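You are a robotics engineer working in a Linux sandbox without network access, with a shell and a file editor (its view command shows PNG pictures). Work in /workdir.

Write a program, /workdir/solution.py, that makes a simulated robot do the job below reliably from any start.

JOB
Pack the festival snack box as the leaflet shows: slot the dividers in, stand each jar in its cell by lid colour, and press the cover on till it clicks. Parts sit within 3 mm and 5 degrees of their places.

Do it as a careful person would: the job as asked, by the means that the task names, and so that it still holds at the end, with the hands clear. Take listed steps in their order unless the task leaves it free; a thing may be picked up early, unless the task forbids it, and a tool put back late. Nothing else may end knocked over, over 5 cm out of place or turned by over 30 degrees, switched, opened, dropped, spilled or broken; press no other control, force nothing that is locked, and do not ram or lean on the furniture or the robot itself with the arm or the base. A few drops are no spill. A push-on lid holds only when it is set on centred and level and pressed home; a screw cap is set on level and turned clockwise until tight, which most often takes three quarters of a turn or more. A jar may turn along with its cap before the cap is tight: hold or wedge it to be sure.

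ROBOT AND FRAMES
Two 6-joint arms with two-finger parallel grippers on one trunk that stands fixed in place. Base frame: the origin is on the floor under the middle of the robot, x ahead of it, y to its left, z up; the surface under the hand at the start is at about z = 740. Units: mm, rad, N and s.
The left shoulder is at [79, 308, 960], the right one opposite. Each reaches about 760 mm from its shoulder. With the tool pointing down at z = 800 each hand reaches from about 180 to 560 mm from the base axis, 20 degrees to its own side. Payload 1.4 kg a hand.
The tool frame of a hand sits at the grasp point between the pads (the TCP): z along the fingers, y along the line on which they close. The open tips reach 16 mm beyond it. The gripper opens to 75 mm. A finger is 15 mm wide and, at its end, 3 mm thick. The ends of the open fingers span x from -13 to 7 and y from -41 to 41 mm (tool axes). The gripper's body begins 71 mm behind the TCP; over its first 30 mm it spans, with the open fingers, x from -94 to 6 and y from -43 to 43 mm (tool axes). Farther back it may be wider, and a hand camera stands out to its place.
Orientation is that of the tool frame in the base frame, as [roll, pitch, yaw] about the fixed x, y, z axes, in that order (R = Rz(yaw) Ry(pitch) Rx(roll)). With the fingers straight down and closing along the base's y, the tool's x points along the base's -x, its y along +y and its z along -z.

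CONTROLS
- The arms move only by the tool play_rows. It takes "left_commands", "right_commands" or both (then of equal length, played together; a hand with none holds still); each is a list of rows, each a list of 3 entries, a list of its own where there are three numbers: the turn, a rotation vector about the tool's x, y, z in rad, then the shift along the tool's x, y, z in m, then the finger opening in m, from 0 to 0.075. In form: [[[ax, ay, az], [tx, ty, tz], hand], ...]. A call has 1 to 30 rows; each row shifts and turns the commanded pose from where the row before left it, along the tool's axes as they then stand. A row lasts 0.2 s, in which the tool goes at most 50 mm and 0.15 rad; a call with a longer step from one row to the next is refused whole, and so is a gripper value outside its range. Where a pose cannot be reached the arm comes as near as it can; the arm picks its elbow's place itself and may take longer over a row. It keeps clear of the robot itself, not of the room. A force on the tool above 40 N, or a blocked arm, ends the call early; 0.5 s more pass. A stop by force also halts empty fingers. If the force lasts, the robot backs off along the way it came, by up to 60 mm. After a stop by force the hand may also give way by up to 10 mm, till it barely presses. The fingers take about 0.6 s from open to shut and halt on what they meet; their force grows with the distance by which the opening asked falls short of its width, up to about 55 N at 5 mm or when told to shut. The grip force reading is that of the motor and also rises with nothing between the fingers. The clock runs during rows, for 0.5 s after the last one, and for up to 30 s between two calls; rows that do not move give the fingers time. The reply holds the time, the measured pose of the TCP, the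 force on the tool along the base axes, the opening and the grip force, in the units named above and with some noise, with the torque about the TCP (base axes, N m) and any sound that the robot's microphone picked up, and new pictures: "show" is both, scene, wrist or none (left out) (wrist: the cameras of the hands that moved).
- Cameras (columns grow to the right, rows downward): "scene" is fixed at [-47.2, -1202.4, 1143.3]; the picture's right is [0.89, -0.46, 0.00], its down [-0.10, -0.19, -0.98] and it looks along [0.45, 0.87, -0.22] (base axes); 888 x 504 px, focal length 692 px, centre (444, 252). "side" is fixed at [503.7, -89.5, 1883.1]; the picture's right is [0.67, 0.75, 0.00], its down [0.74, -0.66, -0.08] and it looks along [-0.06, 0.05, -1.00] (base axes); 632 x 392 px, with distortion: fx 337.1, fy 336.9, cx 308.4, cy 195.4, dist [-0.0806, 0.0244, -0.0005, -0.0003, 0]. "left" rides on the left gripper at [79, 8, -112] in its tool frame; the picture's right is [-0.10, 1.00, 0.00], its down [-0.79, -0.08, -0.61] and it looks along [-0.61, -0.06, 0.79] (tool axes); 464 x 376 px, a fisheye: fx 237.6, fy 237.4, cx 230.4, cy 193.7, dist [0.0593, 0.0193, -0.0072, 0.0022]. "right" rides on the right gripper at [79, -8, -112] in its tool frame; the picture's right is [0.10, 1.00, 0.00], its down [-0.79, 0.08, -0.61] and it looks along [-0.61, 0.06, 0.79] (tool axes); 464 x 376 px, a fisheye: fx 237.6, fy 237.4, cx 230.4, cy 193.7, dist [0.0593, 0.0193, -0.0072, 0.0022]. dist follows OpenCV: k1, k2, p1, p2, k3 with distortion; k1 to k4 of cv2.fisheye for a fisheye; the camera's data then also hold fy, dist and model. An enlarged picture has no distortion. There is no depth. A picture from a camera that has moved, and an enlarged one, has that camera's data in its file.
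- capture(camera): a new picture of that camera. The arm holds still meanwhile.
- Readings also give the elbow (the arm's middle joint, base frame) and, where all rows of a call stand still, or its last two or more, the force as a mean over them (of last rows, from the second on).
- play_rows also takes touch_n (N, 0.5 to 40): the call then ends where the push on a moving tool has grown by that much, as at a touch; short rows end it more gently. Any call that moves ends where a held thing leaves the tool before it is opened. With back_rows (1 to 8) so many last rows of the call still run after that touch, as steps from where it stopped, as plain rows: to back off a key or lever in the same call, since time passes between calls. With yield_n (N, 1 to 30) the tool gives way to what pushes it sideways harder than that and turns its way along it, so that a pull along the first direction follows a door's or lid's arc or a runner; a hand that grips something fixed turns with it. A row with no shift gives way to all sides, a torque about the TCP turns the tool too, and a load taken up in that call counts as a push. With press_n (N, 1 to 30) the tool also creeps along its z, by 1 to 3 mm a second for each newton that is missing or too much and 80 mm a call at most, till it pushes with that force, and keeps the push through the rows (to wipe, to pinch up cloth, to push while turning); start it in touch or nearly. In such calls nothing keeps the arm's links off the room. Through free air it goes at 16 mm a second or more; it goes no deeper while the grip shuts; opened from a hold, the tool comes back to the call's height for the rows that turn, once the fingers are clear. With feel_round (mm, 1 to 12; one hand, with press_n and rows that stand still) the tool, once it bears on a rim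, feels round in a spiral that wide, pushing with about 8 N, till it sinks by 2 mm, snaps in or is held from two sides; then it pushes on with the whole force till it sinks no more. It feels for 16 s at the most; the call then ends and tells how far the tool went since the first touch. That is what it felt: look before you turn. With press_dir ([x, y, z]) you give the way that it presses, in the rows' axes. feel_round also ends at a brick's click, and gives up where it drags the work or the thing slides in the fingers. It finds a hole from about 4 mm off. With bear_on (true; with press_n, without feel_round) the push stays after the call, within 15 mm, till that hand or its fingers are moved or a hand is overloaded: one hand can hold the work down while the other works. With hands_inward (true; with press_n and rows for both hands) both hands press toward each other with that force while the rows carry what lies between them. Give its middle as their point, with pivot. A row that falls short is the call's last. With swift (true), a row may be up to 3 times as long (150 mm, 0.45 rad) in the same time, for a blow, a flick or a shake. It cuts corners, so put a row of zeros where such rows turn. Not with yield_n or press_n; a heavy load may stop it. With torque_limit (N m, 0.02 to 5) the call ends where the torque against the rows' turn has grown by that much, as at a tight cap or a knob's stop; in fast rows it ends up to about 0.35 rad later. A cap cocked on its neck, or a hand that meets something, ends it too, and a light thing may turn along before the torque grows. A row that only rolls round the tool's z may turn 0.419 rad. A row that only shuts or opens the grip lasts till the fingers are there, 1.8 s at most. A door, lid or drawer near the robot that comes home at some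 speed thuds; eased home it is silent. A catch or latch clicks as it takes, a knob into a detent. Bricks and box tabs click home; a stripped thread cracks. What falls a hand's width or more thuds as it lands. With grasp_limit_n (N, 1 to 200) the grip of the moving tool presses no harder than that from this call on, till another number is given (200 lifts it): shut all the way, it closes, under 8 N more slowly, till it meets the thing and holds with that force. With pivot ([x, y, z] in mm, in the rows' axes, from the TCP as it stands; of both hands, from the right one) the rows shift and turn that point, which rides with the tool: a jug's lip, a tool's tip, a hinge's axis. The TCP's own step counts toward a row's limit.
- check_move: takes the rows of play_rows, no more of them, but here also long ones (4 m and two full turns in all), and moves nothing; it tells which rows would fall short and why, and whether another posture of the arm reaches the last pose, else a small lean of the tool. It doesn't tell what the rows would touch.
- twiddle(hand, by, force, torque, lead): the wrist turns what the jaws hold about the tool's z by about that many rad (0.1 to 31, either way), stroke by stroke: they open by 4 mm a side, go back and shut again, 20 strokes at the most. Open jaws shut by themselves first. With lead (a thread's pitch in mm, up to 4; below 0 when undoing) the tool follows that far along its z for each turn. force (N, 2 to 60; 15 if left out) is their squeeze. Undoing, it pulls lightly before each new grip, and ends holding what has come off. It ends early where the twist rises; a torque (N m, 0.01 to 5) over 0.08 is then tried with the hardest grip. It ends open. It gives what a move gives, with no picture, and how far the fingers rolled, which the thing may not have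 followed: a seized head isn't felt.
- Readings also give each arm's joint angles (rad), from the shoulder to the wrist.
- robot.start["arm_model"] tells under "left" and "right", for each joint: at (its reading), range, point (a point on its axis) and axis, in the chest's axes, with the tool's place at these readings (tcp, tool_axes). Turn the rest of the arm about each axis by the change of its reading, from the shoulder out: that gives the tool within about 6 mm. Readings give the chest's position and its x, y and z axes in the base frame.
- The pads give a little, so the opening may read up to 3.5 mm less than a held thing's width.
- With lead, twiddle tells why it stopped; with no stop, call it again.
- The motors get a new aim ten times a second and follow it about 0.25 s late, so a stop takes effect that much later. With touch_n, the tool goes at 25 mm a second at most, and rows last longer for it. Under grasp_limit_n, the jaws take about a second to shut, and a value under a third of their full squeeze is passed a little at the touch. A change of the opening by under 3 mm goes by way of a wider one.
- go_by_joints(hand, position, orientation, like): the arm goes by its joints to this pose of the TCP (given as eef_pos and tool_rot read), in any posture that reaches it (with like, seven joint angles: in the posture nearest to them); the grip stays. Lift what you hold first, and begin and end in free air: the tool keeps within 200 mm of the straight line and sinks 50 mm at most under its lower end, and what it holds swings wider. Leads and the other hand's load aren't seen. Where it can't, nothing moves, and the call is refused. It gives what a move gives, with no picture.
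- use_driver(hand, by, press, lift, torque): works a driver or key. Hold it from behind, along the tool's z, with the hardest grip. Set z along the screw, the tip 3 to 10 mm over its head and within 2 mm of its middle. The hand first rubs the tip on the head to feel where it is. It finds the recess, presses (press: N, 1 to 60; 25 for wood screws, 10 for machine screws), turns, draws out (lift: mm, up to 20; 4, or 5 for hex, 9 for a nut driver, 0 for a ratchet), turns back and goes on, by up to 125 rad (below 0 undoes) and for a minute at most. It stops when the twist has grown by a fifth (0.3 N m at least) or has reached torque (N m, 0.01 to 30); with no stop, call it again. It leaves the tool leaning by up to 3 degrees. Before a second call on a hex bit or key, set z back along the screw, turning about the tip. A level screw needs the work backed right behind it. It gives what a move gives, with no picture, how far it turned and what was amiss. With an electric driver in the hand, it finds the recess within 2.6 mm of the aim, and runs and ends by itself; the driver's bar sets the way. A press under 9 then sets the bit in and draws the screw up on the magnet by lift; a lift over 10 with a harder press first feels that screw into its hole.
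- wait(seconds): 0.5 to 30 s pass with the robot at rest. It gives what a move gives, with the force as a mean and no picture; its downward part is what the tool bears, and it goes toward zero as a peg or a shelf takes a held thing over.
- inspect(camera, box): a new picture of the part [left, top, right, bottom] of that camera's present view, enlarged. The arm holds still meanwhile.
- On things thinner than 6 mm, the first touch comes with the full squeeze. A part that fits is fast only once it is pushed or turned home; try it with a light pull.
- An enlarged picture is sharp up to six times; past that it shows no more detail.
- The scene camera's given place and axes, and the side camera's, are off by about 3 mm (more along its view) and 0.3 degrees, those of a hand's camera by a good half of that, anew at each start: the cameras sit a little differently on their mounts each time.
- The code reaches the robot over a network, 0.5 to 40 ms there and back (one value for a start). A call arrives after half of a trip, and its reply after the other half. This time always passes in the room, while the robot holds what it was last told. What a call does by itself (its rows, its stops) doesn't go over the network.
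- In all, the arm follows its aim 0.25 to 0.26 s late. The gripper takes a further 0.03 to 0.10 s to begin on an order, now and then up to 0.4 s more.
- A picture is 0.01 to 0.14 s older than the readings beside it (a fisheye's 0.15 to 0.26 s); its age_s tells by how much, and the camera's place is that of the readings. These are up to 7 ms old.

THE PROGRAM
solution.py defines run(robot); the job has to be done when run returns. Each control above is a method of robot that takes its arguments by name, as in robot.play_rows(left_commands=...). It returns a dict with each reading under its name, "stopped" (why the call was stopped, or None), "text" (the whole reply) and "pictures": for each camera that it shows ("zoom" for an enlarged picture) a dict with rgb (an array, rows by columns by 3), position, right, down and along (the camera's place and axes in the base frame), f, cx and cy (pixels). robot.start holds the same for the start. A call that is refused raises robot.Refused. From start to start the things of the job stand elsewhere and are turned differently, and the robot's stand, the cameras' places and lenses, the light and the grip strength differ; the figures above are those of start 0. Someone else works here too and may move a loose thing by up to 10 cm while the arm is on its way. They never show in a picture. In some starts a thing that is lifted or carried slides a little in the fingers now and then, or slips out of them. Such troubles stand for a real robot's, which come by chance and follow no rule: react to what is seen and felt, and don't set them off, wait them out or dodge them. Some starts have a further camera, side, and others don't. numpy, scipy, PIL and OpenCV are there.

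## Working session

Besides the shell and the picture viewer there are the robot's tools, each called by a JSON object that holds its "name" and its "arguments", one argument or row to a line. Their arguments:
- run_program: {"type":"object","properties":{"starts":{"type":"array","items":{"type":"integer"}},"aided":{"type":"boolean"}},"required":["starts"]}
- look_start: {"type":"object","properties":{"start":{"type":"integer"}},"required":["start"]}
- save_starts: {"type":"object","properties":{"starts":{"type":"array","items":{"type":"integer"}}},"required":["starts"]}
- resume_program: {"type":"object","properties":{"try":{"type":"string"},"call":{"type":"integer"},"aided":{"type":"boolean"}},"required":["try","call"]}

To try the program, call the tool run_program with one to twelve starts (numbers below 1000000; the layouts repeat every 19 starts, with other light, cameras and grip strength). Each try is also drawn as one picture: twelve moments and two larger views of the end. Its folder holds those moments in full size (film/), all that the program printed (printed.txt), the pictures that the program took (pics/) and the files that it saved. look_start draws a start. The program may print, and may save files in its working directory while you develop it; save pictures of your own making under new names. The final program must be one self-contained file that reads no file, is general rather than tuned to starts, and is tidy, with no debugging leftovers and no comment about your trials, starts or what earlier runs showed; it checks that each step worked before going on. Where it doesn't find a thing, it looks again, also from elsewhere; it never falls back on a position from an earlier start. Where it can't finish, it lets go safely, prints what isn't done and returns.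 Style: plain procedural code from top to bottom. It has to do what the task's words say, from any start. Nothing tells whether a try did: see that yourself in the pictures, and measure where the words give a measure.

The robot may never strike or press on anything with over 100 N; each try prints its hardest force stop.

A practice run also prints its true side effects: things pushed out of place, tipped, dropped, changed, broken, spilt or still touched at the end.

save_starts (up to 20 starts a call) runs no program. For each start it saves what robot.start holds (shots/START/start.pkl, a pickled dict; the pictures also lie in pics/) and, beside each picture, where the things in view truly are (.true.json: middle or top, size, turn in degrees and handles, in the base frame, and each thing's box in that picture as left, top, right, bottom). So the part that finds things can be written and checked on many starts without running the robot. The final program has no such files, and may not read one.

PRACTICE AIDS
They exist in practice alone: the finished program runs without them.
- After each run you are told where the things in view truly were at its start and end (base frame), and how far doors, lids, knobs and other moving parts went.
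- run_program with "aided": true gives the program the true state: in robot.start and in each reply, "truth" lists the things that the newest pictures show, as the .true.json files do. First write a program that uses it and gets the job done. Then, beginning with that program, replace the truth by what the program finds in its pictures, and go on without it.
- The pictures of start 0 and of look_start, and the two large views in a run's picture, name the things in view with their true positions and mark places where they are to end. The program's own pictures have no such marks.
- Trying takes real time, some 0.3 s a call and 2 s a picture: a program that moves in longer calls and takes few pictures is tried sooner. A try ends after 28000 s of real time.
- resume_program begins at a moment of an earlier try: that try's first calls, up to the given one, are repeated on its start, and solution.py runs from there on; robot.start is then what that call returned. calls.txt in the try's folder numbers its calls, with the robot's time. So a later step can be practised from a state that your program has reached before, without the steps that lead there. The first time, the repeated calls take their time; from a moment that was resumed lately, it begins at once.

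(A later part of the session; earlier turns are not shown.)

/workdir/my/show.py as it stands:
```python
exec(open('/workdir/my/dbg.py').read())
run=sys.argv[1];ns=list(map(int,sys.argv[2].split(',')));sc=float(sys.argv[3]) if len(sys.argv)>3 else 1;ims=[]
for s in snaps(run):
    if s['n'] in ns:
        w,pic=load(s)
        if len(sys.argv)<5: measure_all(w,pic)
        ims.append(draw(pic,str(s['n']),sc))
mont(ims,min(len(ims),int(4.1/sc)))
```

{"name": "run_program", "arguments": {
  "starts": [12,6],
  "aided": true
}}

```text
start 12: the program ran to its end; ended at 649 s after 256 calls; force stops 0; side effects: gift short1 is still touched; picture: runs/017_start12/film.png
truly, at the start (base frame, mm): long divider middle [342.0, 50.0, 766.0], turned -90.0 degrees; long divider middle [380.0, 50.0, 766.0], turned -90.0 degrees; short divider middle [332.0, 330.0, 766.0], turned -90.0 degrees; short divider middle [367.0, 330.0, 766.0], turned -90.0 degrees; short divider middle [402.0, 330.0, 766.0], turned -90.0 degrees; boondi jar middle [462.0, -275.0, 778.0], turned -90.0 degrees; laddu jar middle [631.0, -121.0, 778.0], turned -120.0 degrees; murukku jar middle [382.0, -191.0, 778.0], turned 62.0 degrees; chegodi jar middle [624.0, -291.0, 778.0], turned 38.0 degrees; murukku jar middle [462.0, -125.0, 778.0], turned -90.0 degrees; chegodi jar middle [327.0, -353.0, 778.0], turned 101.0 degrees; chegodi jar middle [594.0, -192.0, 778.0], turned 22.0 degrees; murukku jar middle [473.0, -339.0, 778.0], turned 82.0 degrees; chegodi jar middle [372.0, -125.0, 778.0], turned -90.0 degrees; murukku jar middle [598.0, -370.0, 778.0], turned 159.0 degrees; laddu jar middle [404.0, -300.0, 778.0], turned -96.0 degrees
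truly, at the end (base frame, mm): long divider middle [546.0, 50.0, 770.0], turned -90.0 degrees; long divider middle [488.0, 49.0, 770.0], turned -90.0 degrees; short divider middle [517.0, -8.0, 770.0], turned -180.0 degrees; short divider middle [519.0, -8.0, 813.0], turned -179.0 degrees; short divider middle [402.0, 330.0, 766.0], turned -90.0 degrees; boondi jar middle [462.0, -275.0, 778.0], turned -90.0 degrees; laddu jar middle [631.0, -121.0, 778.0], turned -120.0 degrees; murukku jar middle [382.0, -191.0, 778.0], turned 62.0 degrees; chegodi jar middle [624.0, -291.0, 778.0], turned 38.0 degrees; murukku jar middle [462.0, -125.0, 778.0], turned -90.0 degrees; chegodi jar middle [327.0, -353.0, 778.0], turned 101.0 degrees; chegodi jar middle [594.0, -192.0, 778.0], turned 22.0 degrees; murukku jar middle [473.0, -339.0, 778.0], turned 82.0 degrees; chegodi jar middle [372.0, -125.0, 778.0], turned -90.0 degrees; murukku jar middle [598.0, -370.0, 778.0], turned 159.0 degrees; laddu jar middle [404.0, -300.0, 778.0], turned -96.0 degrees
failed short

start 6: the program ran to its end; ended at 1990 s after 874 calls; force stops 0; side effects: gift cover is still touched; picture: runs/017_start6/film.png
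truly, at the start (base frame, mm): long divider middle [392.0, 50.0, 766.0], turned -90.0 degrees; long divider middle [430.0, 50.0, 766.0], turned -90.0 degrees; short divider middle [382.0, 330.0, 766.0], turned -90.0 degrees; short divider middle [417.0, 330.0, 766.0], turned -90.0 degrees; short divider middle [452.0, 330.0, 766.0], turned -90.0 degrees; boondi jar middle [484.0, -298.0, 778.0], turned 4.0 degrees; laddu jar middle [667.0, -167.0, 778.0], turned 30.0 degrees; murukku jar middle [422.0, -200.0, 778.0], turned -90.0 degrees; chegodi jar middle [568.0, -265.0, 778.0], turned -108.0 degrees; murukku jar middle [483.0, -140.0, 778.0], turned 93.0 degrees; chegodi jar middle [384.0, -382.0, 778.0], turned -51.0 degrees; chegodi jar middle [602.0, -200.0, 778.0], turned -90.0 degrees; murukku jar middle [458.0, -383.0, 778.0], turned -95.0 degrees; chegodi jar middle [422.0, -125.0, 778.0], turned -90.0 degrees; murukku jar middle [642.0, -337.0, 778.0], turned 167.0 degrees; laddu jar middle [422.0, -275.0, 778.0], turned -90.0 degrees
truly, at the end (base frame, mm): long divider middle [597.0, 49.0, 770.0], turned -90.0 degrees; long divider middle [539.0, 49.0, 770.0], turned -90.0 degrees; short divider middle [382.0, 330.0, 766.0], turned -90.0 degrees; short divider middle [568.0, 107.0, 770.0], turned 180.0 degrees; short divider middle [567.0, -9.0, 770.0], turned -180.0 degrees; boondi jar middle [509.0, -37.0, 782.0], turned 50.0 degrees; laddu jar middle [667.0, -167.0, 778.0], turned 30.0 degrees; murukku jar middle [569.0, 136.0, 782.0], turned -89.0 degrees; chegodi jar middle [568.0, 21.0, 782.0], turned -107.0 degrees; murukku jar middle [626.0, 20.0, 782.0], turned 110.0 degrees; chegodi jar middle [511.0, 137.0, 782.0], turned 55.0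 degrees; chegodi jar middle [626.0, -38.0, 782.0], turned -14.0 degrees; murukku jar middle [509.0, 78.0, 782.0], turned -3.0 degrees; chegodi jar middle [568.0, 79.0, 782.0], turned -104.0 degrees; murukku jar middle [568.0, -39.0, 782.0], turned -146.0 degrees; laddu jar middle [510.0, 21.0, 782.0], turned -58.0 degrees
failed short
failed short
failed yellow
failed cover
```

```bash
cd /workdir; for s in 12 6; do grep 'PUT\|STOP\|END\|TAKE ->\|FORGET\|FAIL\|RELAY\|NOTE\|LEAF' runs/017_start$s/trace.txt | cut -c1-150 ; done
```

```text
19 LEAFLET bygrgrrgrgyb
54 PUT long 0 True cost 1.3 lean 0.0 off [-0.3  0.5 -0.2]
71 PUT long 1 True cost 0.3 lean 0.0 off [-0.1  0.3 -0.3]
93 PUT short 3 False cost 0.9 lean 0.0 off [-0.2 -0.1 -2.7]
97 TAKE -> False
99 TAKE -> False
101 FORGET short 3 [513.3  -8.6 752. ]
101 TAKE -> False
256 PUT short 2 False cost 0.9 lean 0.0 off [ 0.8 -0.2 40.8]
256 PACK FAILED
256 END real 1258 cpu 109
22 LEAFLET bygrgrrgrgyb
53 PUT long 0 True cost 8.1 lean 0.09 off [-0.1 -0.  -0.1]
74 PUT long 1 True cost 1.4 lean 0.0 off [-0.2  0.5 -0.1]
98 PUT short 4 False cost 1.6 lean 0.0 off [ 0.  -0.4 -3.2]
117 PUT short 4 False cost 1.3 lean 0.0 off [-0.1 -0.4 -3.7]
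135 PUT short 4 False cost 1.3 lean 0.0 off [ 0.  -0.4 -3.6]
156 PUT short 4 False cost 1.3 lean 0.0 off [-0.4  0.  -3.1]
181 PUT short 4 True cost 1.2 lean 0.0 off [-0.2  0.1 -0.6]
200 PUT short 2 False cost 1.1 lean 0.0 off [-0.3 -0.1 -3.4]
218 PUT short 2 False cost 0.6 lean 0.0 off [-0.  -0.4 -3. ]
246 PUT short 2 False cost 0.6 lean 0.0 off [-0.  -0.2 -2.9]
268 PUT short 2 False cost 0.6 lean 0.0 off [-0.3 -0.1 -3.7]
292 PUT short 2 False cost 0.6 lean 0.0 off [-0.4  0.  -3.5]
310 PUT short 2 False cost 0.6 lean 0.0 off [-0.1 -0.3 -3.2]
310 PACK FAILED
334 PUT short 2 False cost 0.6 lean 0.0 off [ 0.  -0.6 -2.5]
355 PUT short 2 False cost 0.4 lean 0.0 off [-0.4 -0.4 -2.7]
373 PUT short 2 False cost 0.4 lean 0.0 off [-0.3 -0.  -3.2]
395 PUT short 2 False cost 0.4 lean 0.0 off [ 0.  -0.4 -2.3]
413 PUT short 2 False cost 0.4 lean 0.0 off [-0.  -0.5 -2.7]
437 PUT short 2 False cost 0.4 lean 0.0 off [ 0.1 -0.5 -2.5]
437 PACK FAILED
459 PUT blue 16 True cost 2.8 lean 0 off [ 1.3 -0.9  0. ]
466 TAKE -> False
471 TAKE -> False
476 TAKE -> False
482 TAKE -> False
488 TAKE -> False
494 TAKE -> False
494 PACK FAILED
506 PUT green 12 True cost 1.3 lean 0 off [-0.3 -0.   0. ]
525 PUT red 13 True cost 1.8 lean 0 off [-0.6 -0.5  0. ]
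541 PUT green 7 True cost 1.3 lean 0 off [0.5 0.  0. ]
556 PUT red 8 False cost 0.7 lean 0 off [-1.5  1.4  0. ]
571 PUT red 8 True cost 1.0 lean 0 off [0.6 0.2 0. ]
588 PUT red 10 True cost 1.1 lean 0 off [0.5 0.2 0. ]
600 PUT green 9 True cost 0.8 lean 0 off [-0.5 -1.   0. ]
611 FORGET cover 17 [582.5 349.7 752. ]
616 PUT red 11 True cost 2.0 lean 0 off [1.  0.3 0. ]
634 PUT green 14 True cost 0.9 lean 0 off [-1.  -0.7  0. ]
650 PUT yellow 6 True cost 0.6 lean 0 off [0.2 0.1 0. ]
665 PUT blue 5 True cost 0.6 lean 0 off [-1.1 -0.   0. ]
680 FORGET short 2 [573.9 115.7 752. ]
716 STOP stopped in row 6 (left hand): the arm was blocked; the commanded pose is now the measured one
719 STOP stopped in row 9 (left hand): the arm was blocked; the commanded pose is now the measured one
726 PUT cover 17 False cost 0.7 lean 0 off [0.1 0.  2.3]
785 STOP stopped in row 6 (left hand): the arm was blocked; the commanded pose is now the measured one
788 STOP stopped in row 9 (left hand): the arm was blocked; the commanded pose is now the measured one
795 PUT cover 17 False cost 0.7 lean 0 off [ 0.5 -0.4  1.9]
874 PUT cover 17 False cost 0.7 lean 0 off [-1.1  0.8 15.3]
874 PACK FAILED
874 END real 3230 cpu 300
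```

```bash
cd /workdir && awk '$1>=87 && $1<=101' runs/017_start12/trace.txt | cut -c1-190; awk '($1>=459 && $1<=471) || ($1>=680 && $1<=727)' runs/017_start6/trace.txt | cut -c1-220; python3 my/show.py 017_start12 92,93 2
```

```text
87 move l 26 [510.  -8. 804.] err [-1.4 -0.1 -4.7] [-0.9  0.6  0.1] F [-5.  3.  1.] w 2.0
88 move l 7 [510.  -8. 784.] err [-1.4 -0.8  1. ] [-0.1  0.2  0. ] F [-0. -1.  2.] w 2.0
89 push 6 d [-0.6 -0.5  0. ] F [-0.1  0.   0.1]
90 gap 20.0 20.1 0.0 moved [0.1 0.  0.1]
91 move l 8 [508.  -9. 840.] err [ 0.2  3.2 -1.9] [-0.  -0.1  0.3] F [ 0. -0. -2.] w 20.1
92 look l box:0.85/296 short3!:0.31/86 | at [ -0. -58.  18.] tilt[0. 0.] off[-0.  0.  0.] E[-0.  0.  0.]
93 look r box:0.87/290 short3:0.98/43 | at [ -0.3 -58.1  15.3] tilt[-0.2 -0.3] off[-0.2 -0.1 -2.7] E[-0.3 -0.1 -2.7]
93 PUT short 3 False cost 0.9 lean 0.0 off [-0.2 -0.1 -2.7]
93 == TAKE short 3 right [510.  -9. 781.] tilt 23 heading 0 t 242.4
95 move l 29 [190. 500. 980.] err [-0.8 -0.9  0.5] [ 0.3 -0.1  0.1] F [1. 2. 1.] w 20.1
96 move r 17 [510.  -9. 836.] err [ 0.5  1.8 -0.8] [0.1 0.2 0.3] F [ 0. -0.  2.] w 75.0
97 look r box:0.85/283 short3!:0.28/80 | at [ -0.3 -58.1  15.2] tilt[-0.2 -0.3] off[-0.2 -0.1 -2.8] E[-0.3 -0.1 -2.8]
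97 TAKE -> False
97 == TAKE short 3 right [510.  -9. 781.] tilt 23 heading 0 t 255.2
98 move r 3 [510.  -9. 836.] err [-0.1 -1.3 -4.5] [ 0.1  0.3 -0.1] F [4. 4. 0.] w 75.0
99 look r box:0.83/303 short3!:0.36/77 | at [ -0.3 -58.1  15.2] tilt[-0.2 -0.3] off[-0.2 -0.1 -2.8] E[-0.3 -0.1 -2.8]
99 TAKE -> False
99 == TAKE short 3 right [510.  -9. 781.] tilt 23 heading 0 t 257.4
100 move r 3 [510.  -9. 836.] err [1.2 1.2 1.1] [ 0.4 -0.1 -0.2] F [-1. -2. -1.] w 75.0
101 FORGET short 3 [513.3  -8.6 752. ]
101 discover [] rejected [] 0.8
101 look r box:0.81/314 short3!:0.20/91 short3!:0.41/97
101 TAKE -> False
459 look l box:0.85/135 short2:0.61/28/z5 blue16:1.00/39 | at [59.3 86.1 30. ] tilt[0. 0.] off[ 1.3 -0.9  0. ]
459 PUT blue 16 True cost 2.8 lean 0 off [ 1.3 -0.9  0. ]
459 ==== PACK yellow [58. 29.] box [574.4  58. ] 0.95
459 == TAKE yellow 6 left [ 433. -263.  801.] tilt 52 heading -60 t 1055.2
461 move l 30 [ 433. -263.  856.] err [ 0.7 -0.   3.2] [-0.1  0.1 -0.2] F [-0. -1.  2.] w 74.9
462 look l yellow6:0.97/38 | at [-143.7 -324.4   26. ] tilt[0. 0.] E[1.3 0.6 0. ]
463 move l 8 [ 433. -263.  801.] err [0.7 0.2 3.7] [-0.1  0.1  0.1] F [ 0. -0.  1.] w 53.0
464 move l 4 [ 433. -263.  801.] err [0.6 0.4 1.4] [-0.1  0.2  0.1] F [0. 0. 1.] w 53.0
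464 settle l True 1 [0.8 3.7] [0.8 1.4]
465 look l yellow6!:0.59/29 green9!:0.57/28 | at [-143.7 -324.4   26. ] tilt[0. 0.] E[1.3 0.6 0. ]
466 move l 8 [ 434. -263.  858.] err [-0.1  0.7 -5.7] [ 0.6  0.3 -0.1] F [-0.  1. -2.] w 53.0
466 TAKE -> False
466 == TAKE yellow 6 left [ 433. -263.  801.] tilt 52 heading -60 t 1071.6
467 move l 3 [ 433. -263.  856.] err [ 0.8  1.2 -4.6] [0.5 0.3 0. ] F [ 4. -5. -1.] w 74.9
468 look l yellow6:1.00/36 | at [-143.7 -324.    26. ] tilt[0. 0.] E[1.3 1.  0. ]
469 move l 7 [ 433. -263.  801.] err [-1.2  0.5  1.2] [ 0.3  0.3 -0.1] F [-1.  1.  0.] w 53.0
470 look l yellow6!:0.53/32 green9!:0.57/28 | at [-143.7 -324.    26. ] tilt[0. 0.] E[1.3 1.  0. ]
471 move l 8 [ 433. -262.  859.] err [-0.5 -0.  -5. ] [0.3 0.5 0.1] F [ 0.  0. -2.] w 53.0
471 TAKE -> False
471 == TAKE yellow 6 left [ 433. -263.  801.] tilt 52 heading -60 t 1079.5
680 FORGET short 2 [573.9 115.7 752. ]
680 discover [] rejected [] 1.1
680 look l box!:0.37/153 cover17:0.78/275 long1!:0.44/54 short2!:0.13/52 green7!:0.55/38 long0!:0.39/33 | at [-1.2 -2.6 87. ] tilt[1.5 1.6] off[-0.8 -2.2 48. ] pad[ 1.3 -0.5 59.3]
681 discover [] rejected [] 1.0
681 look r box:0.63/193 cover17:0.51/476 short4!:0.42/19 long0!:0.47/15 | at [-1.2 -2.5 87. ] tilt[1.5 1.6] off[-0.9 -2.1 48. ] pad[ 1.4 -0.6 59.3]
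682 move l 17 [568.  55. 863.] err [-0.1 -0.6 -4.2] [-0.1  0.2  0.2] F [ 5. -2. -2.] w 28.8
683 move l 5 [568.  55. 863.] err [-0.9 -0.5 -1.8] [-0.   0.5  0.2] F [-1.  1. -4.] w 28.8
684 settle l True 3 [ 2.3 29. ] [0.7 1.5]
685 discover [] rejected [] 0.9
685 look l box!:0.17/121 cover17:0.59/254 long1!:0.24/51 long0!:0.44/32 short2!:0.04/25 | at [-2.  -3.1 57.8] tilt[1.7 1.4] off[-1.5 -2.8 18.8] pad[ 1.2 -0.6 59.3]
686 discover [] rejected [] 0.9
686 look r box!:0.36/121 short4!:0.00/16 cover17:0.46/389 long1!:0.25/16 red13!:0.56/27 red8!:0.58/33 long0!:0.35/17 | at [-2.  -3.  57.9] tilt[1.7 1.4] off[-1.5 -2.7 18.9] pad[ 1.1 -0.6 59.2]
687 move l 9 [568.  55. 849.] err [ 0.2 -0.3  1.3] [-0.1 -0.1  0.1] F [-0.  0.  2.] w 28.8
688 discover [] rejected [] 0.9
688 look l box!:0.01/98 cover17!:0.28/144 cover17!:0.39/151 long1!:0.30/44 long0!:0.38/32 | at [-2.6 -2.7 45.9] tilt[1.8 1.3] off[-2.2 -2.4  6.9] pad[ 1.1 -0.6 59.2]
689 discover [] rejected [] 0.8
689 look r box!:0.41/117 short4!:0.24/17 long1!:0.29/17 cover17:0.51/312 red13!:0.58/31 red8!:0.44/27 long0!:0.35/17 | at [-1.5 -2.8 47.5] tilt[2.1 1.3] off[-1.  -2.5  8.5] pad[ 0.3 -0.6 57.6]
690 move l 13 [574.  62. 845.] err [-3.2 -3.9  0.3] [-1.   0.8 -0.3] F [-4.  1. -1.] w 28.8
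691 discover [] rejected [] 1.0
691 look l box!:0.03/67 cover17:0.47/142 short4!:0.73/11 short2!:0.26/65 | at [ 0.7  0.4 43.2] tilt[0.6 0.3] off[0.8 0.4 4.2] pad[ 0.2 -0.5 58.1]
692 discover [] rejected [] 0.9
692 look r box!:0.29/149 short4!:0.22/18 long1!:0.35/17 cover17:0.70/287 red10!:0.53/38 red8!:0.46/26 long0!:0.35/17 | at [ 0.7  0.5 43.3] tilt[0.5 0.3] off[0.8 0.6 4.3] pad[ 0.2 -0.7 58. ]
693 move l 21 [573.  60. 839.] err [-0.3 -0.8  7.4] [-0.8  0.2 -0.1] F [-4.  2.  1.] w 28.8
694 discover [] rejected [] 1.0
694 look l box!:0.08/90 cover17:0.49/131 short4!:0.73/11 short2!:0.27/59 | at [ 1.1  0.3 43.1] tilt[-0.3 -0.7] off[1.  0.2 4.1] pad[ 0.2 -0.6 58.1]
695 discover [] rejected [] 0.8
695 look r box!:0.30/127 short4!:0.11/18 long1!:0.31/16 cover17:0.75/263 red10!:0.50/38 red8!:0.46/26 long0!:0.35/17 | at [ 1.1  0.4 43.2] tilt[-0.3 -0.7] off[1.  0.2 4.2] pad[ 0.2 -0.7 58.1]
696 move l 6 [569.  57. 862.] err [-1.6  0.8 -6.3] [-0.3  0.7 -0. ] F [ 6. -3. -2.] w 28.8
697 discover [] rejected [] 1.0
697 look l box!:0.13/106 cover17:0.46/171 long1!:0.29/45 short2!:0.00/35 short2!:0.24/51 | at [-2.8 -0.2 52. ] tilt[1.1 1.2] off[-2.6  0.1 13. ] pad[ 0.2 -0.7 58.2]
698 discover [] rejected [] 0.8
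698 look r box!:0.36/118 short4!:0.18/17 cover17:0.59/322 long1!:0.35/17 red13!:0.59/32 red8!:0.52/27 long0!:0.35/17 | at [-2.8 -0.1 52. ] tilt[1.1 1.2] off[-2.6  0.2 13. ] pad[ 0.2 -0.7 58.2]
699 move l 6 [567.  55. 862.] err [ 0.4  1.2 -1.8] [-0.2  0.6  0.4] F [-1.  0. -4.] w 28.8
700 settle l True 2 [2.4 8.6] [0.8 3.2]
701 discover [] rejected [] 1.0
701 look l box!:0.19/133 cover17:0.57/238 long1!:0.24/49 long0!:0.44/34 short2!:0.17/47 | at [-1.6 -1.9 57.4] tilt[1.4 1.2] off[-1.2 -1.6 18.4] pad[ 0.3 -0.7 58.2]
702 discover [] rejected [] 0.7
702 look r box:0.49/113 short4!:0.06/16 cover17:0.50/364 long1!:0.35/17 red13!:0.46/28 red8!:0.58/33 long0!:0.35/17 | at [-1.6 -1.8 57.4] tilt[1.4 1.2] off[-1.3 -1.5 18.4] pad[ 0.3 -0.8 58.2]
703 move l 9 [567.  55. 848.] err [1.3 0.4 2.3] [-0.2 -0.1 -0.1] F [ 1. -1. -1.] w 28.8
704 discover [] rejected [] 0.7
704 look l box!:0.13/98 cover17!:0.35/147 cover17!:0.42/153 long1!:0.30/43 long0!:0.38/32 | at [-1.6 -2.  46.9] tilt[1.8 1.2] off[-1.2 -1.7  7.9] pad[ 0.3 -0.8 58.2]
705 discover [] rejected [] 0.8
705 look r box!:0.33/139 short4!:0.17/18 long1!:0.38/16 cover17:0.56/304 red8!:0.50/26 long0!:0.35/17 | at [-0.2 -2.1 47.1] tilt[2.1 1.2] off[ 0.3 -1.8  8.2] pad[-0.9 -0.6 58. ]
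706 move l 12 [573.  62. 846.] err [-2.2 -3.7  2. ] [-1.   0.5 -0.2] F [-3.  1. -1.] w 28.8
707 discover [] rejected [] 0.7
707 look l box!:0.13/108 cover17!:0.43/148/z3 cover17:0.46/151 short4!:0.54/13 | at [ 0.8  0.5 44.7] tilt[1.1 0.5] off[1.1 0.6 5.7] pad[ 0.3 -0.6 58.5]
708 discover [] rejected [] 0.9
708 look r box!:0.26/136 short4!:0.11/18 long1!:0.35/17 cover17:0.57/294 red10!:0.58/38 red8!:0.50/26 long0!:0.35/17 | at [ 0.9  0.7 45. ] tilt[0.8 0.5] off[1.1 0.8 6. ] pad[ 0.  -0.8 58.2]
709 move l 21 [573.  60. 839.] err [ 0.2 -1.   6.5] [-0.5  0.2 -0.1] F [-8.  2. -0.] w 28.8
710 discover [] rejected [] 0.9
710 look l box!:0.11/79 cover17:0.48/128 short4!:0.70/10 short2!:0.26/58 | at [ 1.6  0.2 42.7] tilt[-0.3 -0.5] off[1.5 0.1 3.7] pad[ 0.2 -0.7 58.2]
711 discover [] rejected [] 0.9
711 look r box!:0.29/135 short4!:0.18/17 long1!:0.35/17 red10!:0.46/39 cover17:0.79/250 red8!:0.46/24 long0!:0.35/17 | at [ 1.6  0.3 42.8] tilt[-0.3 -0.5] off[1.5 0.2 3.8] pad[ 0.2 -0.8 58.2]
712 push 8 d [-0.3  1.6 -0.5] F [-1.1 -1.   4.2]
713 push 12 d [-1.  -0.  -1.4] F [-0.5 -0.9  8. ]
714 push 16 d [-1.3  1.3 -1.5] F [-0.9 -1.1 13.3]
715 push 20 d [-1.3 -0.6 -2.1] F [-0.2 -1.3 16.8]
716 STOP stopped in row 6 (left hand): the arm was blocked; the commanded pose is now the measured one
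718 push 25 d [ 2.7 -2.7  4.2] F [-1.  -0.3  2.7]
719 STOP stopped in row 9 (left hand): the arm was blocked; the commanded pose is now the measured one
721 push 30 d [0.1 0.7 0. ] F [-0.3 -1.4  2.1]
722 push 8 d [-0.6 -1.4  0. ] F [-1.2 -0.2 -2.1]
723 gap 55.0 54.7 0.1 moved [ 1.7 -0.7  0.6]
724 move l 8 [573.  57. 900.] err [1.8 0.5 1.8] [-0.1 -0.4  0.1] F [-3.  2. -1.] w 54.7
725 discover [] rejected [] 1.0
725 look l box!:0.29/139 red11!:0.58/12 cover17:0.75/122 green7!:0.59/34 short2!:0.11/85 short2!:0.13/104 short2!:0.12/69 short2!:0.13/102 | at [ 0.1 -0.2 41. ] tilt[-0.1 -0.1] off[ 0.1 -0.2  2. ]
726 discover [] rejected [] 0.8
726 look r box!:0.43/132 short4!:0.32/19 long1!:0.35/17 red10!:0.58/38 cover17:0.64/343 red8!:0.46/26 long0!:0.35/17 | at [ 0.1  0.1 41.3] tilt[-0.2 -0.2] off[0.1 0.  2.3]
726 PUT cover 17 False cost 0.7 lean 0 off [0.1 0.  2.3]
726 == TAKE cover 17 left [571.  60. 844.] tilt 29 heading -29 t 1662.3
727 move r 22 [ 190. -500.  980.] err [-1.3  1.2  0.3] [-0.1 -0.1  0. ] F [-0.  2. -1.] w 74.9
```

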